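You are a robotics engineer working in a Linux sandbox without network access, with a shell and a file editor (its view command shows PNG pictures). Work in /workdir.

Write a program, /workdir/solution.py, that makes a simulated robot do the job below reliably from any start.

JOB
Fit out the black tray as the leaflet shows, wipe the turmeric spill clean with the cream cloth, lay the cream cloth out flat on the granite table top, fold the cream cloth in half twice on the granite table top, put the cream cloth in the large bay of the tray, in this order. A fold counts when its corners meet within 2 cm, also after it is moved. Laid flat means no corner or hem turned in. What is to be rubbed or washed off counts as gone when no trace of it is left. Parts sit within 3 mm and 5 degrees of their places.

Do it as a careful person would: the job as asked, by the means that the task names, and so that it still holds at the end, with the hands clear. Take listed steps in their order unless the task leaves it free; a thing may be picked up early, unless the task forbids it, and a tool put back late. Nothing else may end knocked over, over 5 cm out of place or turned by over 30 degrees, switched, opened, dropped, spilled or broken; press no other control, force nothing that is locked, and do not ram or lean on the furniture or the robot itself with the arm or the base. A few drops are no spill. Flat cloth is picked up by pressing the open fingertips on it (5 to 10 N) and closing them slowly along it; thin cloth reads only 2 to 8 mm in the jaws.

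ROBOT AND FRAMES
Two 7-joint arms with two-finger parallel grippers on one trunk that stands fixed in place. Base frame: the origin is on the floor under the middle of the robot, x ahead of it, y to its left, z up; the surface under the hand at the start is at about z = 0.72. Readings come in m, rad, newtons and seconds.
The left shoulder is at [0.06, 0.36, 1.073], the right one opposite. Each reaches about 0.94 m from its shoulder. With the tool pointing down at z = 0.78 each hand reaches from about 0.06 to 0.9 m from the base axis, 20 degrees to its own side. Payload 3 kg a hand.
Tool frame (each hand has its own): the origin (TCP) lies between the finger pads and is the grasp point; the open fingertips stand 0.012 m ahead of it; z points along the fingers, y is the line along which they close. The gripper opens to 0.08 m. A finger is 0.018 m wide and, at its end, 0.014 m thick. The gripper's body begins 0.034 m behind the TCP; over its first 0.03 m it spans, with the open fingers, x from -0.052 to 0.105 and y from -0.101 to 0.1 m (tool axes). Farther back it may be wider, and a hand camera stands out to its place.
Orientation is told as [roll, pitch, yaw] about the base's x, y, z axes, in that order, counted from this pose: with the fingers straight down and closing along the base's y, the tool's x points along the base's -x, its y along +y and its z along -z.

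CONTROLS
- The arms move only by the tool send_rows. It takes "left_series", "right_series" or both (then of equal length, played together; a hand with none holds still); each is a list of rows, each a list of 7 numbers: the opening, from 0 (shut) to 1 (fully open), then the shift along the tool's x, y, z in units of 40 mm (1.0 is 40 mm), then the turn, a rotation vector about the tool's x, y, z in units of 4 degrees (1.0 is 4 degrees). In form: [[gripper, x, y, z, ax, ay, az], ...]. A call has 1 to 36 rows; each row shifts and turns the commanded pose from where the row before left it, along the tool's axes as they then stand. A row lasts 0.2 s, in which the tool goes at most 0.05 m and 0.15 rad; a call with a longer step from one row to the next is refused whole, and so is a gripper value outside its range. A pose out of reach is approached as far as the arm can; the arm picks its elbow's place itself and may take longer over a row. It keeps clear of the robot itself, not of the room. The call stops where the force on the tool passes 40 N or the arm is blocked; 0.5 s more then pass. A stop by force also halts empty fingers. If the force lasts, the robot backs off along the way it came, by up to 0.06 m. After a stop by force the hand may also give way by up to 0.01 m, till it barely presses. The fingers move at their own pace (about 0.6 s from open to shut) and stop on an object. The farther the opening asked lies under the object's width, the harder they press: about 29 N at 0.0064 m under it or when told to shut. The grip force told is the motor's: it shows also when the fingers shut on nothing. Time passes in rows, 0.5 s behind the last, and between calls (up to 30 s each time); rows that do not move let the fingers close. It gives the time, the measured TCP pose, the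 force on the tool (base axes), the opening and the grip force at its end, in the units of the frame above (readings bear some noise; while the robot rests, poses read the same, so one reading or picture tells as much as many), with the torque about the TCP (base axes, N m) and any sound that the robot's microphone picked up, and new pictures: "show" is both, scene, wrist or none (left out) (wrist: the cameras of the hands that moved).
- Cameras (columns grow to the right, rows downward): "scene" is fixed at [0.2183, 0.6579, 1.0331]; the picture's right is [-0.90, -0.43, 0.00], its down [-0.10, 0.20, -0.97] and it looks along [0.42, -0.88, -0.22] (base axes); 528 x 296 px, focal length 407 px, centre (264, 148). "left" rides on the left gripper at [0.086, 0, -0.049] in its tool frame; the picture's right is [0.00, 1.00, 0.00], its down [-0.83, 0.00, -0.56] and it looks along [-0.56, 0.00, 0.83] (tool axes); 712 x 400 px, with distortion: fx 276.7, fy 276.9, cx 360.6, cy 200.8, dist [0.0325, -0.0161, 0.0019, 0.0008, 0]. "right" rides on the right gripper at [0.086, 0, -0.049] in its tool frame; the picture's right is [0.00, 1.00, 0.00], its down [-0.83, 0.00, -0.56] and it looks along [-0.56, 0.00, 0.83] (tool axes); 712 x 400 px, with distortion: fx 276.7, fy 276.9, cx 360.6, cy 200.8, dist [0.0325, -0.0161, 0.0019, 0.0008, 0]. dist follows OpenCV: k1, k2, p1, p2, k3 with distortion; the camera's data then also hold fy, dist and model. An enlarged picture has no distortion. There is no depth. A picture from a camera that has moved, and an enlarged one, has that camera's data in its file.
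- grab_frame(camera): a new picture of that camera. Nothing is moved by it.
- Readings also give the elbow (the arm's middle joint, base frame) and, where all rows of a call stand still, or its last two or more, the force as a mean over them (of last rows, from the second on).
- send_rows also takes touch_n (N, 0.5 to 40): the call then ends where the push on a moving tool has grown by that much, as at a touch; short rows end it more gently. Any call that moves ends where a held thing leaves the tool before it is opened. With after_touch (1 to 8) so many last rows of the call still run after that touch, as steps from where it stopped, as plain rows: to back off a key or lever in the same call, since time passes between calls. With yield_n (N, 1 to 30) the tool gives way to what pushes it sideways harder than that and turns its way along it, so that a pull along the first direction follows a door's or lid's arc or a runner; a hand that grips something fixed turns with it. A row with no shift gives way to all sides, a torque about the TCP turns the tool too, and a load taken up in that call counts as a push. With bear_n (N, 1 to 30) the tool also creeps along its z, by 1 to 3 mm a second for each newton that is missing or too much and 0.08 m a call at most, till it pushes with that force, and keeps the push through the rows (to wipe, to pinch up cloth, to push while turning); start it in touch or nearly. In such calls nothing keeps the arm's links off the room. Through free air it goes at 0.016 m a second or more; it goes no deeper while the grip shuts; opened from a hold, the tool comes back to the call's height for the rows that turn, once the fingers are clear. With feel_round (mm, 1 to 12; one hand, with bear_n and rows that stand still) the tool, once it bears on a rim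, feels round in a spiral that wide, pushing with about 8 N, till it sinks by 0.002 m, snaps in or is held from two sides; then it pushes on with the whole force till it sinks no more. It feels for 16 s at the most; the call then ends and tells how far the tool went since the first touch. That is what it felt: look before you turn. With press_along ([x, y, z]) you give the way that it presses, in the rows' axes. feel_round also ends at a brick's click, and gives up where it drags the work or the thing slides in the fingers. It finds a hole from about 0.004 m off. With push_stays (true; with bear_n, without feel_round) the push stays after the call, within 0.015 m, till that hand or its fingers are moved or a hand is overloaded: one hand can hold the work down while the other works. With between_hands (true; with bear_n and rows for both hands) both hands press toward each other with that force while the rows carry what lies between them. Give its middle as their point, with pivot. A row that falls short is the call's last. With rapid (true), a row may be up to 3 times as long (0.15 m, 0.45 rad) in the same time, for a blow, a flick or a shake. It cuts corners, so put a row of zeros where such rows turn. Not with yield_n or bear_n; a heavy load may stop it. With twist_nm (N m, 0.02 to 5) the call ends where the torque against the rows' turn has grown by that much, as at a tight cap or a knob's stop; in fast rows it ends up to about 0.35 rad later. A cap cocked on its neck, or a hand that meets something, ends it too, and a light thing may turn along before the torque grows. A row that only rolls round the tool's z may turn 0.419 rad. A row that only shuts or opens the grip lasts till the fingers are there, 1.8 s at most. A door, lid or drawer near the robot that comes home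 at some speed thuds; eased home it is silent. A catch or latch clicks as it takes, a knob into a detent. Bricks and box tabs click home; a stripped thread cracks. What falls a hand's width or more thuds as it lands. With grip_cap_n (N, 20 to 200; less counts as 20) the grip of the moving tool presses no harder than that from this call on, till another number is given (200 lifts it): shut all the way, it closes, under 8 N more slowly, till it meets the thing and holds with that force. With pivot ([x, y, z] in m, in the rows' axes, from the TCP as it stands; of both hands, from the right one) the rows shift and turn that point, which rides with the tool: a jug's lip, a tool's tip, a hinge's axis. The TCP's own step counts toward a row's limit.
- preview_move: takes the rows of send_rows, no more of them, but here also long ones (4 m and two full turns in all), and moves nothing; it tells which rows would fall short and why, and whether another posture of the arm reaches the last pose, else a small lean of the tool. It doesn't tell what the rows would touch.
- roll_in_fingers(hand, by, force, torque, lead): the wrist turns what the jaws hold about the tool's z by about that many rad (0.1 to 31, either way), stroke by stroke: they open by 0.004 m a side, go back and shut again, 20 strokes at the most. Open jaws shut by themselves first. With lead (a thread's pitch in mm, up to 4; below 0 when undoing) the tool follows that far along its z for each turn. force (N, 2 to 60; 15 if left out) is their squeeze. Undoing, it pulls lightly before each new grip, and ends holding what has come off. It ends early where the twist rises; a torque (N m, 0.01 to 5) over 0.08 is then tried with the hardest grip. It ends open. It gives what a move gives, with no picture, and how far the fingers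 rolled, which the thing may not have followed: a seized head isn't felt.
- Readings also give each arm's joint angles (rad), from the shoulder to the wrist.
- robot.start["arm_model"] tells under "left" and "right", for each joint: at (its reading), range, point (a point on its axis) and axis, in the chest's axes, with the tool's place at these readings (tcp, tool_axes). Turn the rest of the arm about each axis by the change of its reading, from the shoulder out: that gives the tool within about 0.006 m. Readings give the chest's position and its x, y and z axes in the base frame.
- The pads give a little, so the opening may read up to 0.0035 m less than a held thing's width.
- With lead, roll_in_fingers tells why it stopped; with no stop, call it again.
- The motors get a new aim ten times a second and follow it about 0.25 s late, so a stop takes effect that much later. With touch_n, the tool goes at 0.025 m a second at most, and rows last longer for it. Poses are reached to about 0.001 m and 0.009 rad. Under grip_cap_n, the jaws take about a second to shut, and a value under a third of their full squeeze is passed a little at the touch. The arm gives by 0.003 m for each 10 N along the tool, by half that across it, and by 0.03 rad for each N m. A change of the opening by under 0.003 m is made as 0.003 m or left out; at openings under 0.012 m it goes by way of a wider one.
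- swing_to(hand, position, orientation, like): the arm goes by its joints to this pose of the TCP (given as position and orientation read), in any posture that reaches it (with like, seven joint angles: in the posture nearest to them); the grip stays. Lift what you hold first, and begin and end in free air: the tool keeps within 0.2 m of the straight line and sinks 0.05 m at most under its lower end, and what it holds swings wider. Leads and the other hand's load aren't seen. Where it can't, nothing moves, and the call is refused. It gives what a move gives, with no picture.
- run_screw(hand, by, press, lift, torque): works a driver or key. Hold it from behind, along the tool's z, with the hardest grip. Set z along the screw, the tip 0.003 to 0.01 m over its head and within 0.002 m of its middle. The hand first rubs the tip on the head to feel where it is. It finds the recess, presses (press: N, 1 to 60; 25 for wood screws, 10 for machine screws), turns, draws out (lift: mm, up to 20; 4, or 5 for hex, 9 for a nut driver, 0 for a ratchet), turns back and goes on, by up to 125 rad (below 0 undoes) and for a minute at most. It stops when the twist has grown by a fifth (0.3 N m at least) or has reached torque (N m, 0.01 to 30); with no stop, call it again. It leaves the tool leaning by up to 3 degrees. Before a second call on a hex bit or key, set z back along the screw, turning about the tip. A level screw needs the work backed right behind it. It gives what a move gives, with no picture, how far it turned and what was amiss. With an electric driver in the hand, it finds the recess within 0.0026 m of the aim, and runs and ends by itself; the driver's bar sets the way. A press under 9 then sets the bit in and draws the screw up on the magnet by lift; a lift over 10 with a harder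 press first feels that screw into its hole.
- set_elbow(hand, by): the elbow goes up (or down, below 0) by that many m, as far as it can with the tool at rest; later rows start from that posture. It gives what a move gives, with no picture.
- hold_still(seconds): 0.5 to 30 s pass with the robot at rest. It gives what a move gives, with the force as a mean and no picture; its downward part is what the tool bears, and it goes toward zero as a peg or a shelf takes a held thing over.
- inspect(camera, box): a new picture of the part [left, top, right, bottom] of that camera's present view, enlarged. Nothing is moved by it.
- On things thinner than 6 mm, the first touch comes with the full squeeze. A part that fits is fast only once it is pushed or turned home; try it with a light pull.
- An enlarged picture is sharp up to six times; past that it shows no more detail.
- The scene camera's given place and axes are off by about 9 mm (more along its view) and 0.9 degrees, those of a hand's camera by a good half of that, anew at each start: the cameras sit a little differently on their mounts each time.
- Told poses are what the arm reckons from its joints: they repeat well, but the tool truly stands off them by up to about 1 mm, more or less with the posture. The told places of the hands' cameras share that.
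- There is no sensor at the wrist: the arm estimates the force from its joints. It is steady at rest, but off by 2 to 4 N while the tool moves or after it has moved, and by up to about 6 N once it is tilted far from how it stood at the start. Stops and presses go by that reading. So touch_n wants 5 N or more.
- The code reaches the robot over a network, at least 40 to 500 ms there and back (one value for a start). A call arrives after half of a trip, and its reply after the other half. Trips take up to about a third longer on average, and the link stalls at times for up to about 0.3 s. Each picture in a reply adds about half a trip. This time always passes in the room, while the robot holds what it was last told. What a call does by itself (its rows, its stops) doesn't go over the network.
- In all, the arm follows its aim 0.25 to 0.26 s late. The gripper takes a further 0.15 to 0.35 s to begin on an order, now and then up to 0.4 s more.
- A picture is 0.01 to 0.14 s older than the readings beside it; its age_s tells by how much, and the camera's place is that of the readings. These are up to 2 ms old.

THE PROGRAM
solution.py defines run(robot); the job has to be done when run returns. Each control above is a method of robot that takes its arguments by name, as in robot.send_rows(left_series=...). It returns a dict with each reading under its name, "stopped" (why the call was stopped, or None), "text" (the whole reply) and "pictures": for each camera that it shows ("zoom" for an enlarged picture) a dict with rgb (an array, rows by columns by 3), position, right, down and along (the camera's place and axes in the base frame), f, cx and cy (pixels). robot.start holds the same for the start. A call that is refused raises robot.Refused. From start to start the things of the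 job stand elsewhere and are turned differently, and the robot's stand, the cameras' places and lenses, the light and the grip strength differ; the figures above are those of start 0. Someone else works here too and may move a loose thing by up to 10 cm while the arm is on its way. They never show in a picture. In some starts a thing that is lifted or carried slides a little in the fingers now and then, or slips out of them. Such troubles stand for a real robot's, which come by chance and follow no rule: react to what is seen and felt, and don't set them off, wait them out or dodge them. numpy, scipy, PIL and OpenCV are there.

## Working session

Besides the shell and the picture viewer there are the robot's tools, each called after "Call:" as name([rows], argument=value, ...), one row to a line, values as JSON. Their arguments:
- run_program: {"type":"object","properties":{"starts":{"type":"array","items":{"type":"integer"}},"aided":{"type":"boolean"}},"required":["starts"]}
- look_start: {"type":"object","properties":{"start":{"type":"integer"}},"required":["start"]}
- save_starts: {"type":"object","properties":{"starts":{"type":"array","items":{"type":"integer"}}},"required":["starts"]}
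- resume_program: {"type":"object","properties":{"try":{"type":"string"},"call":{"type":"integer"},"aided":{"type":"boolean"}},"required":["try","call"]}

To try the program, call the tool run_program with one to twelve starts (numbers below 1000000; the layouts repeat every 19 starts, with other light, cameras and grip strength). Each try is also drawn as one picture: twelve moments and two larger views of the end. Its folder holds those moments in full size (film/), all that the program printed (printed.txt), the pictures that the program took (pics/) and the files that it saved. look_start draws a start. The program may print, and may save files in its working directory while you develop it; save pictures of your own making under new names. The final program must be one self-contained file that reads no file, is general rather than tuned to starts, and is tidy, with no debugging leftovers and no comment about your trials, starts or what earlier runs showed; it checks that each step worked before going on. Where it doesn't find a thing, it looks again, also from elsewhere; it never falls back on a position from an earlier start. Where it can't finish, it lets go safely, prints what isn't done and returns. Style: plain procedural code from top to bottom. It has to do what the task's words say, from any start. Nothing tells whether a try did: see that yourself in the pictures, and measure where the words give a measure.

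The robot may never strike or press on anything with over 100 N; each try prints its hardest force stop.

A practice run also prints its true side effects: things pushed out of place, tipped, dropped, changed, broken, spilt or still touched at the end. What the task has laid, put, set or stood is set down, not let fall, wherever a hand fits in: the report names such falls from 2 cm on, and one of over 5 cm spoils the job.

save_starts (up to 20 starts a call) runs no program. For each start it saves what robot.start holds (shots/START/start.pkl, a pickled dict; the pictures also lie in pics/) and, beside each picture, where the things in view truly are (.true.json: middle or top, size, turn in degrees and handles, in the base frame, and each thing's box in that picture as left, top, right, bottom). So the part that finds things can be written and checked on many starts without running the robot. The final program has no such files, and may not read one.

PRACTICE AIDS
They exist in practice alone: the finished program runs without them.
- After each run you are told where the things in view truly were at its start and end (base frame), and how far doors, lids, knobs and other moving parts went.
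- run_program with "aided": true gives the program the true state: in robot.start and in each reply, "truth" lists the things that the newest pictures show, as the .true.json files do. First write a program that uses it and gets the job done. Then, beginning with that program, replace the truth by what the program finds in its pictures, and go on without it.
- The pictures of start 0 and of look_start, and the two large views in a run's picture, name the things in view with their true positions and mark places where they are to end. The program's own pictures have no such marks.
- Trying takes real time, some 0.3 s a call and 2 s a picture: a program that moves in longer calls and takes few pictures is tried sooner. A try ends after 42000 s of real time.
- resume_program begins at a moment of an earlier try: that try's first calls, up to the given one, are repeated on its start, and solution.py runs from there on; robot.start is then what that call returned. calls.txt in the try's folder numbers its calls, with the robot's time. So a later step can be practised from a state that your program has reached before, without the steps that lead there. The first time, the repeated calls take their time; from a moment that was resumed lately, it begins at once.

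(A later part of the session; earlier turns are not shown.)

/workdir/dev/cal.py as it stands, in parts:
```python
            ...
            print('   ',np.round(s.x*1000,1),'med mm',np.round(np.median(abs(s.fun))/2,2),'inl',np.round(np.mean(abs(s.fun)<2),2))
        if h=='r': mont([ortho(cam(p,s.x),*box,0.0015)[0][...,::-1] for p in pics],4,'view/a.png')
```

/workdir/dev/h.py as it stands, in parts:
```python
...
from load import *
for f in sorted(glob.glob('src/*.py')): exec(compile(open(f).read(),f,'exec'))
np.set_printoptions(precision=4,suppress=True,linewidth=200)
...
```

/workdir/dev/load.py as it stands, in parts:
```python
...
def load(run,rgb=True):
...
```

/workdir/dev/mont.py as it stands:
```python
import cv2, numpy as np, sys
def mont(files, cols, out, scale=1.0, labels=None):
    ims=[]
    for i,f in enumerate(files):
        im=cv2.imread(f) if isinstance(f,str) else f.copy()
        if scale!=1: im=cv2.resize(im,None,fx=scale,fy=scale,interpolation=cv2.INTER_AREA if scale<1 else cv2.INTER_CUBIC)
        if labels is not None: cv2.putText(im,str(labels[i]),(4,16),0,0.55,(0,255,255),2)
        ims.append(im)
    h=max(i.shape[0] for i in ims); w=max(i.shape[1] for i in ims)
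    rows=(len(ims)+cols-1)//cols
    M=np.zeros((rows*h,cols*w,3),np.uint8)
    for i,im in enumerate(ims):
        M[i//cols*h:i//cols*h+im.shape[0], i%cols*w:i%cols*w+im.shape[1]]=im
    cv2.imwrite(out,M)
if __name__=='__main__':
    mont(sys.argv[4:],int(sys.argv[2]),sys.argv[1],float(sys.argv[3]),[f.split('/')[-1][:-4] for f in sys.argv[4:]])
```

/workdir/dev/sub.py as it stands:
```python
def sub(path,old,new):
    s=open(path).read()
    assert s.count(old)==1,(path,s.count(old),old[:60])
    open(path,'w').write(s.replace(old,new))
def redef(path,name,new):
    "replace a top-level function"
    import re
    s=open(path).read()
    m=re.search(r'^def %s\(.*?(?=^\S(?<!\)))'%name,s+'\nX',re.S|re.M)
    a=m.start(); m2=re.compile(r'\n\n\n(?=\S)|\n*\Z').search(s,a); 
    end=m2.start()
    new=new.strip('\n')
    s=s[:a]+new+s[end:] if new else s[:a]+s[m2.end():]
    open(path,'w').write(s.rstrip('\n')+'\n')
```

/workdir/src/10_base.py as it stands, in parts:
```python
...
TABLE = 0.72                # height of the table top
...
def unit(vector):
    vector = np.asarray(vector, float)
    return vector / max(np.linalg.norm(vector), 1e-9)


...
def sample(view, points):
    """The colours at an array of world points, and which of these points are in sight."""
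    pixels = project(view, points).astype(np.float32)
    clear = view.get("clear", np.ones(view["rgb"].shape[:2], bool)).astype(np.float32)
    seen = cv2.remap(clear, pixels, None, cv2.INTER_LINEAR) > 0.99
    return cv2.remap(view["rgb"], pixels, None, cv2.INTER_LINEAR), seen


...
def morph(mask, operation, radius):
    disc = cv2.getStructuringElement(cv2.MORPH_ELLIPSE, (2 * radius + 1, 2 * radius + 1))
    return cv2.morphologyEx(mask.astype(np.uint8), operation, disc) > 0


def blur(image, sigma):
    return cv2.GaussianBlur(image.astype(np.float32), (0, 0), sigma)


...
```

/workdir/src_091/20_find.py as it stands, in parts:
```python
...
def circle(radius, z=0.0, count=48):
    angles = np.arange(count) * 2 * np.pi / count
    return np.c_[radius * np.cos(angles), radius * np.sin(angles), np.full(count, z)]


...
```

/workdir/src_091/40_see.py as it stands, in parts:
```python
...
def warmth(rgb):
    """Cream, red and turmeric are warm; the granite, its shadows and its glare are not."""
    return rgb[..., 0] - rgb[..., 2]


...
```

Call:
run_program(starts=[468,469,470,471,472,473,474,475,476,477,478,479], aided=true)

```text
start 468: the program ran to its end; ended at 606 s after 283 calls; force stops 0; side effects: none; picture: runs/093_start468/film.png
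truly, at the start (base frame, m): yellow rack middle [0.523, 0.012, 0.734], turned 83.0 degrees; white soap tub middle [0.745, 0.041, 0.742], turned -77.0 degrees; green scourer middle [0.618, -0.127, 0.73], turned 161.0 degrees; cream cloth middle [0.638, 0.311, 0.725], its own corners [[0.637, 0.345, 0.725], [0.47, 0.191, 0.724], [0.562, 0.322, 0.722], [0.81, 0.428, 0.721]], 57% lying open; turmeric spill middle [0.59, -0.05, 0.72], turned -90.0 degrees; granite table top top [0.65, -0.05, 0.72], turned -90.0 degrees; large bay of the tray top [0.602, -0.385, 0.724], turned -90.0 degrees; leaflet middle [0.892, -0.001, 0.853], turned -91.0 degrees; black tray middle [0.645, -0.385, 0.733], turned -90.0 degrees
truly, at the end (base frame, m): yellow rack middle [0.759, -0.347, 0.738], turned 90.0 degrees; white soap tub middle [0.759, -0.448, 0.746], turned -46.0 degrees; green scourer middle [0.758, -0.348, 0.762], turned -90.0 degrees; cream cloth middle [0.602, -0.387, 0.729], its own corners [[0.521, -0.459, 0.727], [0.529, -0.461, 0.725], [0.524, -0.459, 0.73], [0.525, -0.461, 0.728]], 27% lying open; granite table top top [0.65, -0.05, 0.72], turned -90.0 degrees; large bay of the tray top [0.601, -0.384, 0.724], turned -90.0 degrees; black tray middle [0.644, -0.384, 0.733], turned -90.0 degrees
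The job is done.

start 469: the program ran to its end; ended at 487 s after 269 calls; force stops 0; side effects: none; picture: runs/093_start469/film.png
truly, at the start (base frame, m): yellow rack middle [0.587, 0.029, 0.734], turned -69.0 degrees; white soap tub middle [0.837, 0.151, 0.742], turned -99.0 degrees; green scourer middle [0.741, -0.135, 0.73], turned -85.0 degrees; cream cloth middle [0.656, 0.339, 0.725], its own corners [[0.664, 0.372, 0.725], [0.464, 0.264, 0.724], [0.585, 0.369, 0.722], [0.852, 0.411, 0.721]], 57% lying open; turmeric spill middle [0.64, 0.0, 0.72], turned -90.0 degrees; granite table top top [0.7, 0.0, 0.72], turned -90.0 degrees; large bay of the tray top [0.652, -0.335, 0.724], turned -90.0 degrees; black tray middle [0.695, -0.335, 0.733], turned -90.0 degrees; leaflet middle [1.008, 0.0, 0.853], turned -88.0 degrees
truly, at the end (base frame, m): yellow rack middle [0.812, -0.3, 0.738], turned -90.0 degrees; white soap tub middle [0.813, -0.4, 0.746], turned -26.0 degrees; green scourer middle [0.813, -0.3, 0.762], turned -89.0 degrees; cream cloth middle [0.655, -0.337, 0.73], its own corners [[0.574, -0.406, 0.726], [0.577, -0.412, 0.725], [0.578, -0.41, 0.729], [0.579, -0.401, 0.728]], 27% lying open; granite table top top [0.7, 0.0, 0.72], turned -90.0 degrees; large bay of the tray top [0.654, -0.338, 0.724], turned -90.0 degrees; black tray middle [0.697, -0.337, 0.733], turned -90.0 degrees
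The job is done.

start 470: the program ran to its end; ended at 496 s after 271 calls; force stops 0; side effects: none; picture: runs/093_start470/film.png
truly, at the start (base frame, m): yellow rack middle [0.742, -0.099, 0.734], turned -135.0 degrees; white soap tub middle [0.631, 0.007, 0.742], turned 142.0 degrees; green scourer middle [0.697, 0.139, 0.73], turned 46.0 degrees; cream cloth middle [0.621, 0.365, 0.725], its own corners [[0.616, 0.398, 0.725], [0.469, 0.225, 0.724], [0.544, 0.367, 0.722], [0.777, 0.502, 0.721]], 56% lying open; turmeric spill middle [0.59, 0.05, 0.72], turned -90.0 degrees; granite table top top [0.65, 0.05, 0.72], turned -90.0 degrees; large bay of the tray top [0.602, -0.285, 0.724], turned -90.0 degrees; black tray middle [0.645, -0.285, 0.733], turned -90.0 degrees
truly, at the end (base frame, m): yellow rack middle [0.762, -0.251, 0.738], turned -90.0 degrees; white soap tub middle [0.762, -0.352, 0.746], turned 156.0 degrees; green scourer middle [0.763, -0.25, 0.762], turned -90.0 degrees; cream cloth middle [0.605, -0.285, 0.73], its own corners [[0.523, -0.354, 0.732], [0.528, -0.342, 0.725], [0.529, -0.363, 0.736], [0.534, -0.36, 0.725]], 28% lying open; granite table top top [0.65, 0.05, 0.72], turned -90.0 degrees; large bay of the tray top [0.604, -0.287, 0.724], turned -90.0 degrees; black tray middle [0.646, -0.288, 0.733], turned -90.0 degrees
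The job is done.

start 471: the program ran to its end; ended at 1065 s after 517 calls; force stops 0; side effects: none; picture: runs/093_start471/film.png
truly, at the start (base frame, m): yellow rack middle [0.791, -0.035, 0.734], turned 85.0 degrees; white soap tub middle [0.738, 0.125, 0.742], turned -113.0 degrees; green scourer middle [0.633, -0.111, 0.73], turned 153.0 degrees; cream cloth middle [0.634, 0.313, 0.725], its own corners [[0.633, 0.348, 0.725], [0.47, 0.189, 0.724], [0.558, 0.323, 0.722], [0.803, 0.436, 0.721]], 57% lying open; turmeric spill middle [0.59, -0.05, 0.72], turned -90.0 degrees; granite table top top [0.65, -0.05, 0.72], turned -90.0 degrees; large bay of the tray top [0.602, -0.385, 0.724], turned -90.0 degrees; black tray middle [0.645, -0.385, 0.733], turned -90.0 degrees
truly, at the end (base frame, m): yellow rack middle [0.76, -0.351, 0.738], turned 90.0 degrees; white soap tub middle [0.759, -0.452, 0.746], turned -53.0 degrees; green scourer middle [0.76, -0.35, 0.762], turned 90.0 degrees; cream cloth middle [0.601, -0.386, 0.733], its own corners [[0.523, -0.459, 0.731], [0.531, -0.459, 0.732], [0.526, -0.461, 0.725], [0.526, -0.461, 0.731]], 25% lying open; granite table top top [0.65, -0.05, 0.72], turned -90.0 degrees; large bay of the tray top [0.601, -0.388, 0.724], turned -90.0 degrees; black tray middle [0.644, -0.388, 0.733], turned -90.0 degrees
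The job is done.

start 472: the program ran to its end; ended at 500 s after 270 calls; force stops 0; side effects: none; picture: runs/093_start472/film.png
truly, at the start (base frame, m): yellow rack middle [0.681, -0.094, 0.734], turned -116.0 degrees; white soap tub middle [0.694, 0.186, 0.742], turned -79.0 degrees; green scourer middle [0.617, 0.11, 0.73], turned 97.0 degrees; cream cloth middle [0.634, 0.366, 0.725], its own corners [[0.636, 0.4, 0.725], [0.462, 0.253, 0.724], [0.559, 0.381, 0.722], [0.812, 0.475, 0.721]], 56% lying open; turmeric spill middle [0.59, 0.05, 0.72], turned -90.0 degrees; granite table top top [0.65, 0.05, 0.72], turned -90.0 degrees; large bay of the tray top [0.602, -0.285, 0.724], turned -90.0 degrees; black tray middle [0.645, -0.285, 0.733], turned -90.0 degrees
truly, at the end (base frame, m): yellow rack middle [0.758, -0.252, 0.738], turned -90.0 degrees; white soap tub middle [0.757, -0.352, 0.746], turned -21.0 degrees; green scourer middle [0.758, -0.251, 0.762], turned 91.0 degrees; cream cloth middle [0.6, -0.286, 0.731], its own corners [[0.518, -0.359, 0.727], [0.524, -0.359, 0.725], [0.534, -0.361, 0.733], [0.528, -0.362, 0.727]], 26% lying open; granite table top top [0.65, 0.05, 0.72], turned -90.0 degrees; large bay of the tray top [0.599, -0.288, 0.724], turned -90.0 degrees; black tray middle [0.642, -0.288, 0.733], turned -90.0 degrees
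The job is done.

start 473: the program ran to its end; ended at 463 s after 254 calls; force stops 0; side effects: none; picture: runs/093_start473/film.png
truly, at the start (base frame, m): yellow rack middle [0.64, -0.149, 0.734], turned -113.0 degrees; white soap tub middle [0.628, 0.026, 0.742], turned -90.0 degrees; green scourer middle [0.712, 0.002, 0.73], turned 104.0 degrees; cream cloth middle [0.606, 0.27, 0.725], its own corners [[0.609, 0.304, 0.725], [0.431, 0.162, 0.724], [0.531, 0.287, 0.722], [0.786, 0.376, 0.721]], 56% lying open; turmeric spill middle [0.59, -0.05, 0.72], turned -90.0 degrees; granite table top top [0.65, -0.05, 0.72], turned -90.0 degrees; large bay of the tray top [0.603, -0.385, 0.724], turned -90.0 degrees; black tray middle [0.645, -0.385, 0.733], turned -90.0 degrees; leaflet middle [0.895, -0.011, 0.853], turned -90.0 degrees
truly, at the end (base frame, m): yellow rack middle [0.759, -0.349, 0.738], turned -90.0 degrees; white soap tub middle [0.759, -0.45, 0.746], turned -91.0 degrees; green scourer middle [0.76, -0.349, 0.762], turned 89.0 degrees; cream cloth middle [0.602, -0.384, 0.729], its own corners [[0.521, -0.457, 0.728], [0.526, -0.459, 0.725], [0.521, -0.457, 0.73], [0.523, -0.448, 0.729]], 27% lying open; granite table top top [0.65, -0.05, 0.72], turned -90.0 degrees; large bay of the tray top [0.601, -0.386, 0.724], turned -90.0 degrees; black tray middle [0.644, -0.386, 0.733], turned -90.0 degrees
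The job is done.

start 474: the program ran to its end; ended at 551 s after 301 calls; force stops 0; side effects: none; picture: runs/093_start474/film.png
truly, at the start (base frame, m): yellow rack middle [0.69, -0.14, 0.734], turned -123.0 degrees; white soap tub middle [0.747, 0.043, 0.742], turned -96.0 degrees; green scourer middle [0.813, -0.139, 0.73], turned -1.0 degrees; cream cloth middle [0.659, 0.281, 0.725], its own corners [[0.667, 0.314, 0.725], [0.468, 0.203, 0.724], [0.588, 0.31, 0.722], [0.854, 0.356, 0.721]], 57% lying open; turmeric spill middle [0.64, -0.05, 0.72], turned -90.0 degrees; granite table top top [0.7, -0.05, 0.72], turned -90.0 degrees; large bay of the tray top [0.653, -0.385, 0.724], turned -90.0 degrees; black tray middle [0.695, -0.385, 0.733], turned -90.0 degrees
truly, at the end (base frame, m): yellow rack middle [0.81, -0.349, 0.738], turned -91.0 degrees; white soap tub middle [0.81, -0.449, 0.746], turned -27.0 degrees; green scourer middle [0.81, -0.348, 0.762], turned 91.0 degrees; cream cloth middle [0.653, -0.384, 0.729], its own corners [[0.565, -0.448, 0.728], [0.574, -0.451, 0.725], [0.578, -0.455, 0.736], [0.576, -0.457, 0.727]], 27% lying open; granite table top top [0.7, -0.05, 0.72], turned -90.0 degrees; large bay of the tray top [0.652, -0.385, 0.724], turned -90.0 degrees; black tray middle [0.694, -0.385, 0.733], turned -90.0 degrees
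The job is done.

start 475: the program ran to its end; ended at 600 s after 297 calls; force stops 0; side effects: none; picture: runs/093_start475/film.png
truly, at the start (base frame, m): yellow rack middle [0.742, -0.272, 0.734], turned -100.0 degrees; white soap tub middle [0.706, -0.069, 0.742], turned -57.0 degrees; green scourer middle [0.601, -0.287, 0.73], turned 88.0 degrees; cream cloth middle [0.582, 0.195, 0.725], its own corners [[0.594, 0.227, 0.725], [0.382, 0.143, 0.724], [0.515, 0.233, 0.722], [0.785, 0.244, 0.721]], 57% lying open; turmeric spill middle [0.59, -0.15, 0.72], turned -90.0 degrees; granite table top top [0.65, -0.15, 0.72], turned -90.0 degrees; large bay of the tray top [0.602, -0.485, 0.724], turned -90.0 degrees; black tray middle [0.645, -0.485, 0.733], turned -90.0 degrees
truly, at the end (base frame, m): yellow rack middle [0.764, -0.448, 0.738], turned -92.0 degrees; white soap tub middle [0.762, -0.548, 0.746], turned -42.0 degrees; green scourer middle [0.765, -0.447, 0.762], turned 89.0 degrees; cream cloth middle [0.606, -0.48, 0.73], its own corners [[0.521, -0.549, 0.727], [0.525, -0.541, 0.725], [0.527, -0.55, 0.73], [0.524, -0.549, 0.728]], 27% lying open; granite table top top [0.65, -0.15, 0.72], turned -90.0 degrees; large bay of the tray top [0.605, -0.48, 0.724], turned -92.0 degrees; black tray middle [0.648, -0.481, 0.733], turned -92.0 degrees
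The job is done.

start 476: the program ran to its end; ended at 517 s after 260 calls; force stops 0; side effects: none; picture: runs/093_start476/film.png
truly, at the start (base frame, m): yellow rack middle [0.654, -0.241, 0.734], turned 118.0 degrees; white soap tub middle [0.707, 0.032, 0.742], turned -92.0 degrees; green scourer middle [0.743, -0.107, 0.73], turned -44.0 degrees; cream cloth middle [0.601, 0.231, 0.725], its own corners [[0.607, 0.264, 0.725], [0.416, 0.141, 0.724], [0.528, 0.255, 0.722], [0.79, 0.32, 0.721]], 57% lying open; turmeric spill middle [0.59, -0.1, 0.72], turned -90.0 degrees; granite table top top [0.65, -0.1, 0.72], turned -90.0 degrees; large bay of the tray top [0.602, -0.435, 0.724], turned -90.0 degrees; black tray middle [0.645, -0.435, 0.733], turned -90.0 degrees
truly, at the end (base frame, m): yellow rack middle [0.757, -0.404, 0.738], turned 90.0 degrees; white soap tub middle [0.756, -0.504, 0.746], turned -78.0 degrees; green scourer middle [0.759, -0.405, 0.762], turned -91.0 degrees; cream cloth middle [0.599, -0.439, 0.729], its own corners [[0.515, -0.506, 0.726], [0.523, -0.507, 0.725], [0.519, -0.51, 0.729], [0.519, -0.51, 0.726]], 27% lying open; granite table top top [0.65, -0.1, 0.72], turned -90.0 degrees; large bay of the tray top [0.599, -0.438, 0.724], turned -91.0 degrees; black tray middle [0.641, -0.439, 0.733], turned -91.0 degrees
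The job is done.

start 477: the program ran to its end; ended at 628 s after 302 calls; force stops 0; side effects: none; picture: runs/093_start477/film.png
truly, at the start (base frame, m): yellow rack middle [0.761, 0.063, 0.734], turned 108.0 degrees; white soap tub middle [0.686, 0.175, 0.742], turned -104.0 degrees; green scourer middle [0.632, -0.002, 0.73], turned -79.0 degrees; cream cloth middle [0.642, 0.349, 0.725], its own corners [[0.645, 0.381, 0.724], [0.47, 0.236, 0.724], [0.566, 0.363, 0.722], [0.818, 0.461, 0.721]], 57% lying open; turmeric spill middle [0.59, 0.05, 0.72], turned -90.0 degrees; granite table top top [0.65, 0.05, 0.72], turned -90.0 degrees; large bay of the tray top [0.602, -0.285, 0.724], turned -90.0 degrees; black tray middle [0.645, -0.285, 0.733], turned -90.0 degrees
truly, at the end (base frame, m): yellow rack middle [0.757, -0.25, 0.738], turned -90.0 degrees; white soap tub middle [0.756, -0.35, 0.746], turned -45.0 degrees; green scourer middle [0.757, -0.25, 0.762], turned -91.0 degrees; cream cloth middle [0.601, -0.285, 0.73], its own corners [[0.514, -0.351, 0.727], [0.519, -0.344, 0.725], [0.526, -0.358, 0.729], [0.527, -0.359, 0.726]], 26% lying open; granite table top top [0.65, 0.05, 0.72], turned -90.0 degrees; large bay of the tray top [0.598, -0.286, 0.724], turned -90.0 degrees; black tray middle [0.641, -0.286, 0.733], turned -90.0 degrees
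The job is done.

start 478: the program ran to its end; ended at 505 s after 263 calls; force stops 0; side effects: none; picture: runs/093_start478/film.png
truly, at the start (base frame, m): yellow rack middle [0.659, -0.189, 0.734], turned -89.0 degrees; white soap tub middle [0.586, -0.081, 0.742], turned 144.0 degrees; green scourer middle [0.732, -0.041, 0.73], turned -5.0 degrees; cream cloth middle [0.632, 0.263, 0.725], its own corners [[0.646, 0.295, 0.725], [0.431, 0.216, 0.724], [0.567, 0.303, 0.722], [0.837, 0.307, 0.721]], 57% lying open; turmeric spill middle [0.64, -0.05, 0.72], turned -90.0 degrees; granite table top top [0.7, -0.05, 0.72], turned -90.0 degrees; large bay of the tray top [0.652, -0.385, 0.724], turned -90.0 degrees; black tray middle [0.695, -0.385, 0.733], turned -90.0 degrees
truly, at the end (base frame, m): yellow rack middle [0.809, -0.353, 0.738], turned -90.0 degrees; white soap tub middle [0.809, -0.454, 0.746], turned 160.0 degrees; green scourer middle [0.811, -0.353, 0.762], turned 90.0 degrees; cream cloth middle [0.653, -0.388, 0.729], its own corners [[0.567, -0.451, 0.727], [0.573, -0.449, 0.725], [0.572, -0.461, 0.728], [0.571, -0.46, 0.725]], 27% lying open; granite table top top [0.7, -0.05, 0.72], turned -90.0 degrees; large bay of the tray top [0.651, -0.39, 0.724], turned -90.0 degrees; black tray middle [0.693, -0.39, 0.733], turned -90.0 degrees
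The job is done.

start 479: the program ran to its end; ended at 502 s after 272 calls; force stops 0; side effects: none; picture: runs/093_start479/film.png
truly, at the start (base frame, m): yellow rack middle [0.673, -0.198, 0.734], turned -48.0 degrees; white soap tub middle [0.771, -0.067, 0.742], turned 74.0 degrees; green scourer middle [0.572, -0.03, 0.73], turned 109.0 degrees; cream cloth middle [0.604, 0.242, 0.725], its own corners [[0.595, 0.276, 0.725], [0.472, 0.083, 0.724], [0.528, 0.234, 0.722], [0.74, 0.4, 0.721]], 56% lying open; turmeric spill middle [0.59, -0.1, 0.72], turned -90.0 degrees; granite table top top [0.65, -0.1, 0.72], turned -90.0 degrees; large bay of the tray top [0.602, -0.435, 0.724], turned -90.0 degrees; black tray middle [0.645, -0.435, 0.733], turned -90.0 degrees
truly, at the end (base frame, m): yellow rack middle [0.759, -0.401, 0.738], turned -90.0 degrees; white soap tub middle [0.758, -0.503, 0.746], turned 103.0 degrees; green scourer middle [0.76, -0.4, 0.762], turned 90.0 degrees; cream cloth middle [0.602, -0.435, 0.731], its own corners [[0.517, -0.509, 0.727], [0.522, -0.507, 0.725], [0.528, -0.509, 0.729], [0.529, -0.502, 0.728]], 25% lying open; granite table top top [0.65, -0.1, 0.72], turned -90.0 degrees; large bay of the tray top [0.6, -0.437, 0.724], turned -90.0 degrees; black tray middle [0.642, -0.437, 0.733], turned -90.0 degrees
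The job is done.
```

```bash
cd /workdir; python3 dev/k.py 093 | sed -E 's/ \| held[^|]*\| in[^|]*//' | cut -c1-260; for r in runs/093*; do grep -m2 '^rim' $r/log.txt | cut -c1-36 | tr '\n' ' '; grep -m1 '^seated' $r/log.txt | cut -c1-50; done
cat > dev/cp.py <<'E'
# cp.py RUNGLOB STAGE : rectified corner views with the true corners
import sys,glob,pickle; sys.path.insert(0,'dev')
from mont import mont
for f in sorted(glob.glob('src/*.py')): exec(open(f).read())
def log(*a): pass
def samples(run,stage):
    for f in sorted(glob.glob('runs/%s*/corner_*_%s*.pkl'%(run,stage))):
        d=pickle.load(open(f,'rb')); d['view']['rgb']=d['view']['rgb'].astype(np.float32); d['name']=f.split('start')[1][:3]+f[-8:-4]
        c=d['corners']; i=d['i']; d['ways']=np.array([unit(c[i-1]-c[i]),unit(c[(i+1)%4]-c[i])])
        if d['truth']:
            t=np.array(d['truth']); d['near']=t[np.linalg.norm(t[:,:2]-c[i],axis=1)<0.1]
        yield d
def patch(d,z=None,lo=-0.015,hi=0.075,step=0.0005):
    u=np.arange(lo,hi,step); c=d['corners'][d['i']]; w=d['ways']
    z=TABLE+(0.009 if d['stage']=='st' else 0.005)
    P=c+u[:,None,None]*w[0]+u[None,:,None]*w[1]
    return sample(d['view'],np.dstack([P,np.full(P.shape[:2],z)]))
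if __name__=='__main__':
    ims=[];L=[]
    for d in samples(sys.argv[1],sys.argv[2]):
        rgb,seen=patch(d); im=np.clip(rgb**0.8*105,0,255).astype(np.uint8)[...,::-1].copy()
        for p in d.get('near',[]):
            q=(np.linalg.solve(d['ways'].T,p[:2]-d['corners'][d['i']])+0.015)/0.0005
            cv2.circle(im,(int(q[1]),int(q[0])),2,(0,0,255) if p[2]==d['near'][:,2].max() else (255,128,0),-1)
        ims.append(im); L.append(d['name'])
    mont(ims,7,'view/a.png',1,L)
E
python3 dev/cp.py 093 f1
```

```text
468 | flat(5) | f1 -1,0,8 2,2,12 | dr 4 | fold2 -1,3,7 18,-2,2 4,6,16 =21| stowed 1,-2,-2 -3,0,-3 5,-2,-5 =8
469 | flat(5) | f1 6,-3,2 12,3,14 | dr 3 | fold2 8,3,2 9,-5,2 4,-4,3 =10| stowed 1,9,-1 -4,4,-3 -1,-2,-4 =12
470 | flat(5) | f1 -23,-7,9 -1,12,12 | dr 2 | fold2 -1,12,10 6,-1,5 25,0,9 =29| stowed 5,3,-11 -6,9,-4 -1,21,-11 =24
471 | flat(7) | f1 78,13,3 -12,9,12 | flat(28) | f1 4,-3,11 3,-5,14 | dr 3 | fold2 0,-2,-6 -1,-2,-7 -3,3,-8 =9| stowed 0,0,6 -3,2,6 5,2,7 =9
472 | flat(5) | f1 -4,-2,6 2,-4,13 | dr 4 | fold2 -2,-4,3 7,-15,1 9,-11,4 =17| stowed -6,-1,-6 -16,2,-6 -10,2,-8 =17
473 | flat(5) | f1 1,-3,4 15,5,14 | dr 4 | fold2 10,5,2 9,-1,3 5,3,4 =11| stowed 2,9,-1 0,0,-2 5,-2,-5 =12
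474 | flat(5) | f1 4,4,8 -1,1,13 | dr 2 | fold2 -5,1,6 11,-13,1 6,-4,3 =22| stowed -2,-2,-9 -13,7,-8 -4,4,-11 =17
475 | flat(9) | f1 -11,-4,9 4,2,14 | dr 3 | fold2 0,1,2 7,-5,2 17,-3,5 =18| stowed -3,1,-2 -6,1,-3 -2,9,-5 =10
476 | flat(5) | f1 0,0,9 2,4,14 | dr 2 | fold2 -2,3,2 7,-2,2 6,5,4 =10| stowed 0,0,-3 -4,4,-3 4,3,-4 =8
477 | flat(6) | f1 -11,0,6 1,4,14 | dr 3 | fold2 -3,3,4 10,-10,0 19,-7,5 =24| stowed 1,-1,-3 -12,7,-2 -7,14,-4 =17
478 | flat(5) | f1 -5,-2,7 5,1,14 | dr 2 | fold2 1,0,2 11,-5,2 14,-1,5 =15| stowed -1,1,-3 -5,10,-1 1,12,-3 =12
479 | flat(7) | f1 -3,1,2 9,3,13 | dr 4 | fold2 6,4,2 7,-9,0 11,-6,3 =13| stowed 1,7,-1 -11,0,-2 -6,2,-4 =14
rim [ 0.6454 -0.384   0.72  ] 0.39 [ rim [ 0.645  -0.3837  0.72  ] 0.26 [ seated rack [-0.0001  0.0009 -0.    ] 0.1162306693
rim [ 0.6957 -0.3362  0.72  ] 0.45 [ rim [ 0.6954 -0.3363  0.72  ] 0.41 [ seated rack [-0.0004  0.0004  0.    ] -0.851482082
rim [ 0.6457 -0.2861  0.72  ] 0.21 [ rim [ 0.6451 -0.2863  0.72  ] 0.14 [ seated rack [-0.0007 -0.      0.    ] -0.283514920
rim [ 0.6449 -0.3851  0.72  ] 0.35 [ rim [ 0.6444 -0.3848  0.72  ] 0.1 [5 seated rack [-0.0006  0.0002 -0.    ] -0.256308766
rim [ 0.6456 -0.2852  0.72  ] 0.11 [ rim [ 0.6453 -0.2852  0.72  ] -0.03  seated rack [ 0.0003  0.0004 -0.    ] -0.202751400
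rim [ 0.6439 -0.3841  0.72  ] 0.15 [ rim [ 0.6438 -0.3841  0.72  ] 0.14 [ seated rack [-0.0005  0.0006 -0.    ] -0.042657203
rim [ 0.6964 -0.3839  0.72  ] 0.14 [ rim [ 0.696  -0.3834  0.72  ] 0.09 [ seated rack [-0.0001 -0.0001 -0.    ] -0.586491385
rim [ 0.6445 -0.4866  0.72  ] 0.27 [ rim [ 0.6443 -0.4865  0.72  ] 0.3 [5 seated rack [-0.0007  0.0003 -0.    ] -0.438870830
rim [ 0.6443 -0.4339  0.72  ] 0.72 [ rim [ 0.6432 -0.4338  0.72  ] 0.42 [ seated rack [ 0.0002  0.0001 -0.    ] 0.3448216570
rim [ 0.6436 -0.2851  0.72  ] 0.37 [ rim [ 0.6427 -0.2851  0.72  ] 0.26 [ seated rack [0.     0.0005 0.    ] 0.2048968433231
rim [ 0.6963 -0.3859  0.72  ] 0.46 [ rim [ 0.6958 -0.3865  0.72  ] 0.42 [ seated rack [-0.0005  0.0006  0.    ] -0.138649539
rim [ 0.6456 -0.4365  0.72  ] 0.28 [ rim [ 0.6455 -0.4361  0.72  ] 0.09 [ seated rack [-0.     -0.0001 -0.    ] -0.104324483
```

View /workdir/view/a.png

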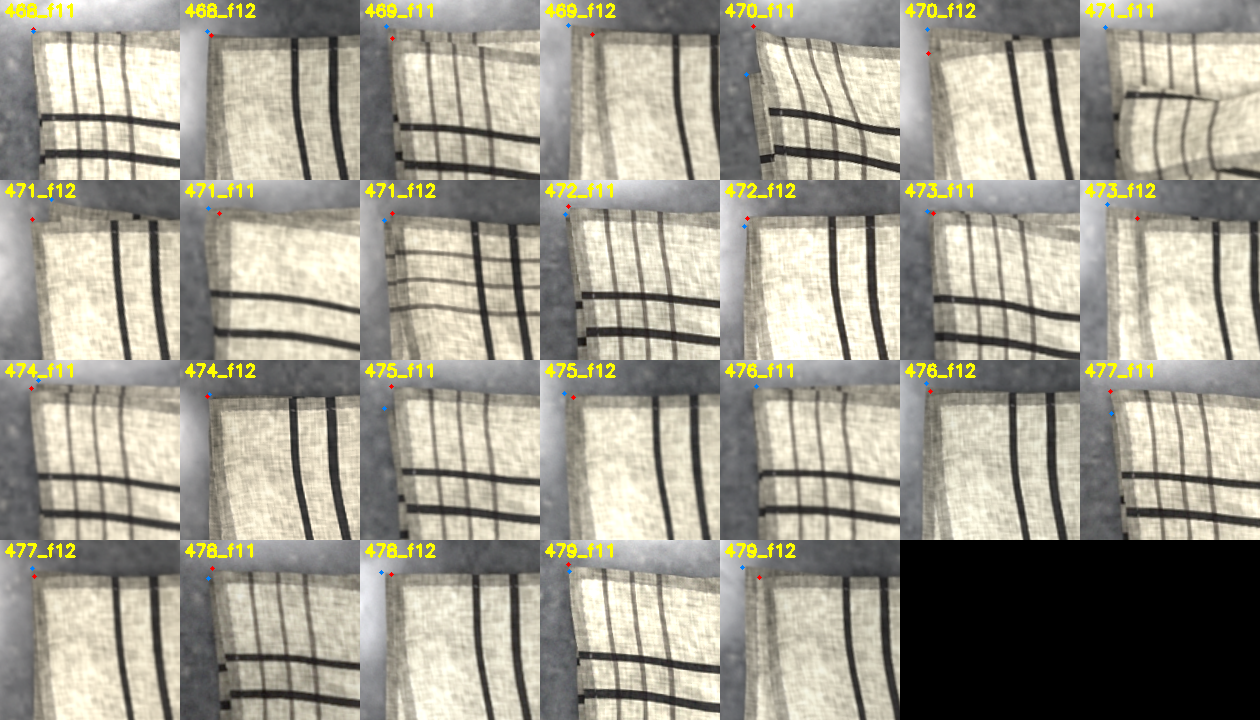

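```bash
cd /workdir && diff runs/083_start430/solution.py runs/093_start468/solution.py | grep -n -iE 'inset|inner|edge_pose|height, roll|0\.0[0-9]+, -0\.[67]|STROKE|arc' | cut -c1-170 | head -20; python3 dev/cp.py 093 '[fs][2t]'
```

```text
100:>             inner, outer = (patch ^ morph(patch, way, 4) for way in (cv2.MORPH_ERODE, cv2.MORPH_DILATE))
101:>             if soap[patch].mean() > 0.02 and value[inner].mean() > 1.4 * value[outer].mean():
190:<     search if it is not there. What was known is kept if it agrees. Gives the view."""
192:>     search if it is not there, till two measures agree. Gives the view."""
469:<     end = inner + (inset - 0.004, 0.023 + 2 * drawn)
471:>     end = inner + (inset + 0.0025, 0.023 + 2 * drawn)
484:<             move(hand, at(position, STROKE + 0.005), tool(tool_yaw(axes)), speed=0.025, touch_n=7)
```

View /workdir/view/a.png

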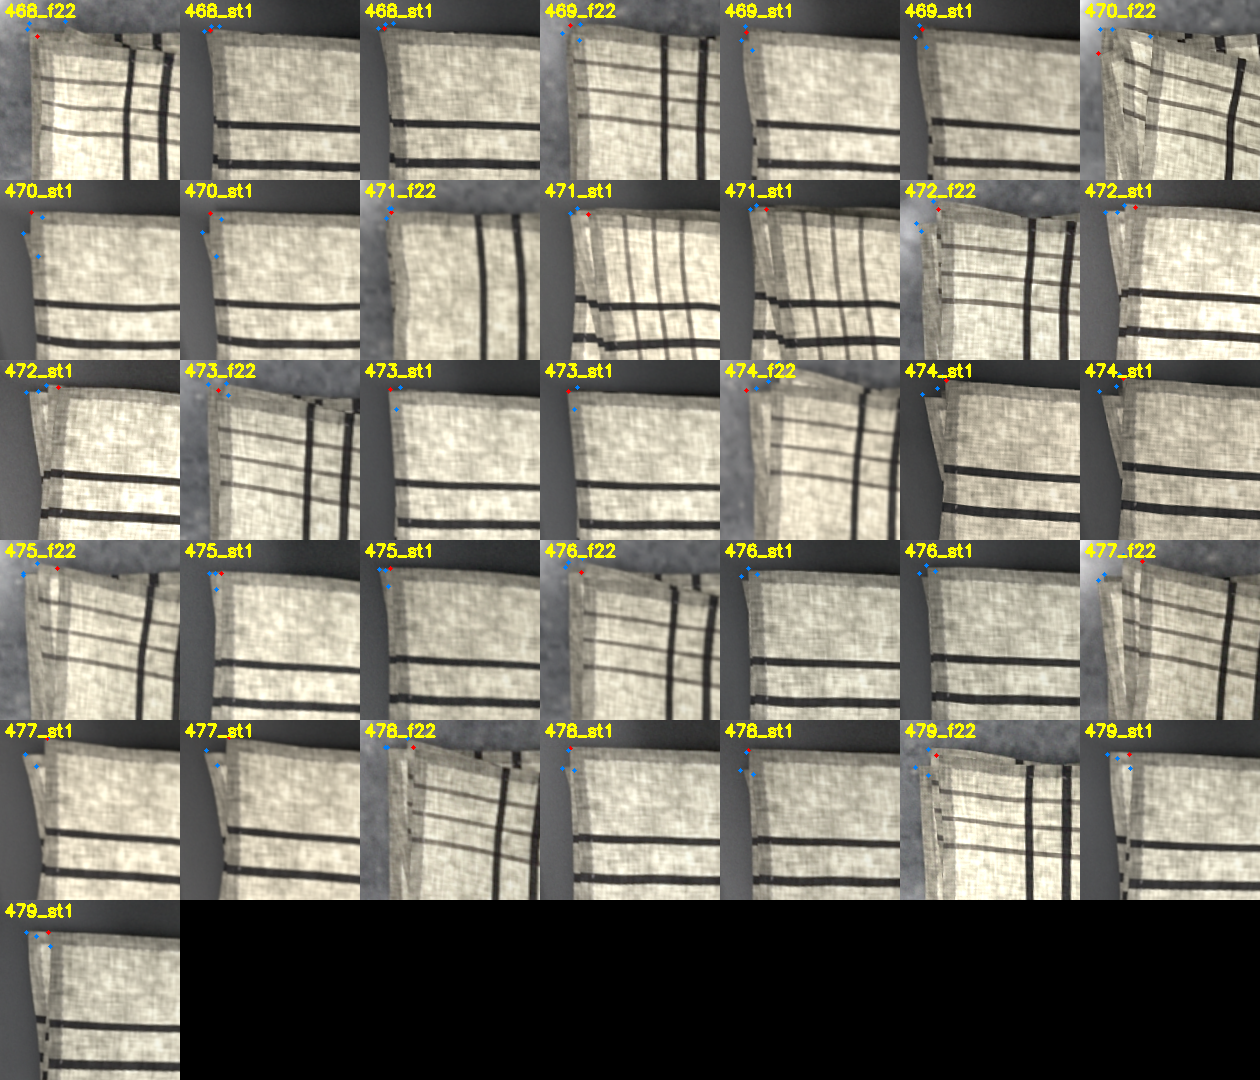

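```bash
cd /workdir && cat > dev/f1s.py <<'E'
import sys,re,glob,numpy as np
def cs(l): return np.array(eval(l[l.index('[['):l.index(']]')+2]))*1000
def f(v): return ('%4d'*len(v))%tuple(np.round(v))
print('name  L:bot-near(rel,s)  top-near(rel,s)              R: same')
for g in sys.argv[1:]:
  for d in sorted(glob.glob('runs/'+g+'*')):
    for l in open(d+'/log.txt'):
        if l.startswith('near'): n=np.array([float(x) for x in re.findall(r'-?\d+\.\d*',l)]).reshape(2,2)*1000
        if l.startswith('TRUTH rel1'): a=cs(l)
        if l.startswith('TRUTH s '):
            b=cs(l); o=[]
            for k in (0,1):
                ids=[i for i in range(4) if (b[i,1]>n[:,1].mean())==(k==0)]
                if len(ids)!=2: o.append('?'); continue
                bot,top=sorted(ids,key=lambda i:b[i,2]); N=np.r_[n[k],721]
                o.append(f((a[bot]-N)[:2])+' >'+f((b[bot]-N)[:2])+' |'+f(a[top]-N)+' >'+f(b[top]-N))
            print(d[-3:],'  ||  '.join(o))
E
python3 dev/f1s.py 093 083 082
```

```text
name  L:bot-near(rel,s)  top-near(rel,s)              R: same
468   -4   0 >  -4   0 |  -4   0   9 >  -5   0   9  ||    -2  -7 >  -3  -6 |   6  -4  18 >  -1  -4  12
469   -1   2 >  -1   2 |   7   0   5 >   5   0   2  ||    -8  -3 >  -9  -3 |  16   0  22 >   3   0  14
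470   -4   5 > -34   1 | -22   3  10 > -57  -6  10  ||    -2   5 >   2   4 |   4  18  16 >   1  16  12
471   -2   2 > -86 -20 |  82 -12   6 >  -8  -8   3  ||    -2  -1 >   3  -8 |  -2  10  19 >  -9   1  12
471   -1   0 > -22  -4 |  13  -4  22 > -19  -9  14  ||    -1  -2 >   2  -3 |  16  -5  20 >   6  -6  11
472   -3   2 >  -3   2 |  -7   0   6 >  -7   0   6  ||    -2   1 >  -6   3 |  11  -2  20 >  -4  -1  13
473    1   0 >  -4   0 |   5  -2   8 >  -3  -3   5  ||    -8  -4 >  -8  -4 |  17   0  20 >   7   1  14
474   -3   1 > -14  -5 |   3   3  13 > -10  -1   9  ||    -3  -4 >  -4  -3 |   2  -3  17 >  -5  -2  13
475   -2   3 >  -2   3 | -12  -1  11 > -13  -1  10  ||    -2   0 >  -4   1 |  13   3  21 >   0   3  14
476   -4  -1 >  -4  -1 |  -1  -1  14 >  -4  -1  10  ||    -3  -5 >  -3  -5 |   8   0  19 >  -1  -1  14
477   -2   9 >  -2   9 | -10   9  13 > -13   9   6  ||    -3   0 >  -8   0 |   7   4  20 >  -7   4  14
478   -2   2 >  -2   2 |  -6   0  13 >  -8   0   8  ||    -4  -1 >  -5  -1 |  11  -1  20 >   0   0  14
479   -2   3 >   4   6 |  -4   4   2 >   1   7   2  ||    -5  -5 > -37   4 |  13   0  18 > -28   7  13
430   -1   3 >   2   4 |  11   3   2 >  14   3   2  ||    -8  -7 > -22  -4 |  18  -2  20 > -10   0  14
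431   -2   1 >  -2   1 |  -1   1   9 >  -2   1   7  ||    -2   1 >  -2   1 |   7   1  19 >  -1   0  12
433    0   1 > -42  -7 |   4   0  14 > -40  -8  13  ||    -2  -4 >   5  -8 |   5  15  17 >   1  11  12
434   -3   2 > -10  -2 |  -2   0  14 > -11  -4  10  ||    -4  -1 >  -7   0 |   8   0  20 >  -5   1  13
435   -2   0 >  -2  -1 |  -7  -2   7 >  -7  -2   6  ||    -1   0 >  -4   1 |  12   0  20 >  -1   1  14
436   -2   0 >  -2   0 |  -7  -2   8 >  -7  -2   7  ||    -2  -3 >  -2  -2 |  10  -3  20 >  -2  -3  13
437   -1   1 >   1   2 |  -9   0   1 >  -6   2   1  ||    -3  -6 > -24   2 |  13  -3  20 > -19   3  14
438   -4   1 >  -4   1 |  -2   1  12 >  -4   1   8  ||    -5  -2 >  -7  -1 |   6   1  20 >  -5   1  14
443   -1   0 >   1   1 |   2   2   3 >   1   3   1  ||    -4  -4 > -14   0 |  10   2  20 > -10   6  14
445   -1  -4 >  -1  -4 |  -7  -3  11 >  -8  -3   9  ||    -2  -4 > -10   0 |  14   2  19 >  -2   2  13
447   -2   2 >  -3   2 |  -5   0  15 >  -8   0  11  ||    -2  -6 >  -6  -6 |  10  -6  19 >  -2  -6  13
418   -2   2 >  -2   2 |   5   6  13 >   3   6   9  ||    -5  -4 > -11   0 |   5   3  18 >  -9   6  13
418 ?  ||  ?
418 ?  ||  ?
419    0   3 >   0   3 |  13   4   2 >  12   5   2  ||    -8  -7 >  -8  -7 |  14   1  18 >   8   1  13
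419 ?  ||  ?
419 ?  ||  ?
420   -6   3 >  -6   3 | -11   2   9 > -11   2   8  ||    -4  -1 >  -6   1 |  10   5  21 >  -4   6  14
420 ?  ||  ?
420 ?  ||  ?
421   -3   4 >  -3   4 | -13  -1   9 > -13  -1   9  ||    -2   1 >  -7   3 |  10   2  18 >  -3   4  13
421 ?  ||  ?
421 ?  ||  ?
422   -3   1 >  -4   1 |   4   3  11 >   2   3   8  ||    -4  -3 >  -6  -3 |   5   1  20 >  -5   2  14
422 ?  ||  ?
422 ?  ||  ?
423   -2   0 >  -2   0 |   0  -1  12 >  -1  -1   9  ||    -4  -1 >  -7   0 |   7   3  20 >  -4   4  14
423 ?  ||  ?
423 ?  ||  ?
425   -4   2 > -16  -2 |   2   4  12 > -12   2   8  ||    -2   0 >  -2   0 |   8   2  19 >  -2   2  13
425 ?  ||  ?
425 ?  ||  ?
427   -2   1 > -32   2 |  -2  -6  11 > -42  -7   7  ||    -3  -1 > -30   4 |   6  10  16 > -27  14  12
427 ?  ||  ?
427 ?  ||  ?
428   -4   4 >  -4   4 |   7   4  20 >  -3   4  12  ||    -3  -4 >  -5  -3 |   8   0  18 >  -2   0  14
429   -2   3 >  -8   1 |  -5   3   9 > -11   1   8  ||    -5  -1 >  -5   0 |  11   1  20 >   0   1  14
429 ?  ||  ?
429 ?  ||  ?
```

```bash
cd /workdir && python3 - <<'E'
import sys; sys.path.insert(0,'/workdir/dev')
from sub import *
sub('/workdir/src/60_fold.py','inset + 0.0025,','inset - 0.002,')
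E
cat > dev/lag.py <<'E'
import sys; sys.path.insert(0,'dev')
exec(open('dev/cp.py').read().split("if __name__")[0])
def corner_lag(rgb, step=0.0005):
    rgb = blur(rgb, 0.8)
    on_cloth = morph(warmth(rgb) > 0.07 + 0.04 * rgb[..., 2], cv2.MORPH_OPEN, 2)
    on_cloth = ndimage.binary_fill_holes(morph(on_cloth, cv2.MORPH_CLOSE, 6))
    light = np.log(rgb.mean(2) + 0.05)
    level = np.median(light[on_cloth])
    light = ndimage.grey_closing(np.where(on_cloth, light.clip(level - 0.6), level), 7)
    across, along = np.indices((141, 141)) - 70
    scores = []
    for image in (light, light.T):
        best = -1
        for slope in np.linspace(-0.3, 0.3, 7):
            depth = np.where((along > 12) & (along < 64), across - slope * along, -1)
            band, inner = (depth > 2) & (depth < 10), (depth > 13) & (depth < 22)
            best = np.maximum(best, cv2.filter2D(image, -1, inner / inner.sum() - band / band.sum()))
        scores.append(best)
    score = np.minimum(scores[0], scores[1].T)[:110, :110]
    peaks = np.argwhere((score == ndimage.maximum_filter(score, 11)) & (score > 0.6 * score.max()))
    top = peaks[peaks.sum(1).argmax()]
    cells = np.argwhere(on_cloth[:top[0] + 40, :top[1] + 40])
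    return top, (top - cells.min(0)) * step, score[tuple(top)], score.max(), on_cloth, score
ims=[];L=[]
for d in samples(sys.argv[1],sys.argv[2]):
    rgb,seen=patch(d,lo=-0.02,hi=0.07); top,lag,s,sm,on,score=corner_lag(rgb)
    im=np.clip(rgb**0.8*105,0,255).astype(np.uint8)[...,::-1].copy(); im[~on]//=2
    Q=np.linalg.solve(d['ways'].T,(d['near'][:,:2]-d['corners'][d['i']]).T).T
    for q in (Q+0.02)/0.0005: cv2.circle(im,(int(q[1]),int(q[0])),2,(255,128,0),-1)
    cv2.drawMarker(im,(int(top[1]),int(top[0])),(0,0,255),cv2.MARKER_CROSS,10,1)
    g2=max(np.linalg.norm(a-b) for a in d['near'][:,:2] for b in d['near'][:,:2]); g3=max(np.linalg.norm(a-b) for a in d['near'] for b in d['near'])
    ims.append(im); L.append('%s %d/%d'%(d['name'],1000*np.hypot(*lag),1000*g2))
    if len(sys.argv)>3: print(d['name'],np.round(lag*1000),'%.2f %.2f'%(s,sm),'true',np.round(1000*np.ptp(Q,axis=0)),round(1000*g2),round(1000*g3),np.round(1000*d['sides']))
mont(ims,7,'view/a.png',1,L)
E
python3 dev/lag.py 093 'f' v
```

```text
468_f11 [34.  2.] 0.28 0.43 true [1. 0.] 1 8 [ 2. -0. -0.  3.]
468_f12 [ 2. 36.] 0.29 0.43 true [2. 2.] 3 12 [ 2. -0. -0.  3.]
468_f22 [10.  6.] 0.38 0.38 true [ 7. 19.] 20 21 [ 2. -1. -1.  0.]
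469_f11 [6. 2.] 0.41 0.41 true [6. 3.] 7 7 [ 1. -7.  3.  7.]
469_f12 [ 5. 14.] 0.42 0.42 true [ 4. 12.] 12 19 [ 1. -7.  3.  7.]
469_f22 [4. 2.] 0.40 0.40 true [8. 9.] 10 10 [ 8. -2. -1. -2.]
470_f11 [34. 10.] 0.31 0.39 true [24.  4.] 24 26 [  5. -10.  -1.  12.]
470_f12 [ 8. 35.] 0.29 0.41 true [12.  1.] 12 17 [  5. -10.  -1.  12.]
470_f22 [ 8. 28.] 0.38 0.38 true [12. 26.] 29 29 [  5.  -4. -10.  12.]
471_f11 [32.  8.] 0.43 0.43 true [79. 12.] 79 79 [-17. -16.   5.  14.]
471_f12 [10. 34.] 0.30 0.41 true [10. 10.] 15 19 [-17. -16.   5.  14.]
471_f11 [36.  7.] 0.28 0.41 true [3. 5.] 6 15 [-1. -3.  0.  5.]
471_f12 [ 2. 36.] 0.30 0.42 true [3. 4.] 5 12 [-1. -3.  0.  5.]
471_f22 [1. 1.] 0.40 0.40 true [5. 3.] 6 9 [ 7. -1.  0.  8.]
472_f11 [36.  7.] 0.29 0.43 true [4. 2.] 4 7 [ 2. -3. -3.  7.]
472_f12 [ 1. 36.] 0.30 0.43 true [4. 2.] 4 14 [ 2. -3. -3.  7.]
472_f22 [ 7. 12.] 0.42 0.42 true [15. 11.] 17 17 [ 0. -2. -6. -4.]
473_f11 [2. 2.] 0.42 0.42 true [1. 3.] 3 5 [ 1. -7.  2.  8.]
473_f12 [ 7. 17.] 0.42 0.42 true [ 7. 15.] 16 21 [ 1. -7.  2.  8.]
473_f22 [6. 6.] 0.39 0.39 true [ 6. 10.] 11 11 [ 1. -2. -0.  4.]
474_f11 [38.  4.] 0.28 0.41 true [4. 4.] 6 10 [-0. -6. -1.  5.]
474_f12 [ 2. 32.] 0.27 0.41 true [1. 1.] 1 13 [-0. -6. -1.  5.]
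474_f22 [11. 12.] 0.38 0.38 true [13. 16.] 21 22 [ 7. -7.  2. -5.]
475_f11 [36.  7.] 0.31 0.40 true [11.  3.] 12 15 [ 2. -3.  0. 10.]
475_f12 [ 2. 36.] 0.28 0.41 true [2. 4.] 4 15 [ 2. -3.  0. 10.]
475_f22 [ 5. 19.] 0.35 0.35 true [ 6. 17.] 17 18 [ 5. -4. -3. -1.]
476_f11 [36.  4.] 0.31 0.42 true [0. 0.] 0 9 [ 1. -3. -1.  3.]
476_f12 [ 4. 37.] 0.29 0.43 true [4. 2.] 4 15 [ 1. -3. -1.  3.]
476_f22 [10.  8.] 0.40 0.40 true [7. 9.] 10 10 [ 5. -1. -4.  5.]
477_f11 [35.  5.] 0.29 0.42 true [11.  1.] 11 13 [ 3. -6.  2.  9.]
477_f12 [ 4. 33.] 0.29 0.41 true [4. 1.] 4 15 [ 3. -6.  2.  9.]
477_f22 [ 6. 22.] 0.39 0.39 true [12. 22.] 24 24 [ 7. -5. -7.  1.]
478_f11 [34.  3.] 0.27 0.42 true [5. 2.] 5 9 [ 4. -2. -2.  9.]
478_f12 [ 0. 36.] 0.28 0.41 true [1. 5.] 5 15 [ 4. -2. -2.  9.]
478_f22 [ 7. 13.] 0.38 0.38 true [ 4. 14.] 14 15 [ 6. -4. -3.  7.]
479_f11 [35.  3.] 0.29 0.40 true [3. 1.] 3 4 [ 2. -9. -0.  8.]
479_f12 [ 5. 12.] 0.42 0.42 true [5. 9.] 9 16 [ 2. -9. -0.  8.]
479_f22 [ 7. 11.] 0.41 0.41 true [13. 11.] 13 13 [ 6.  2. -3. -6.]
```

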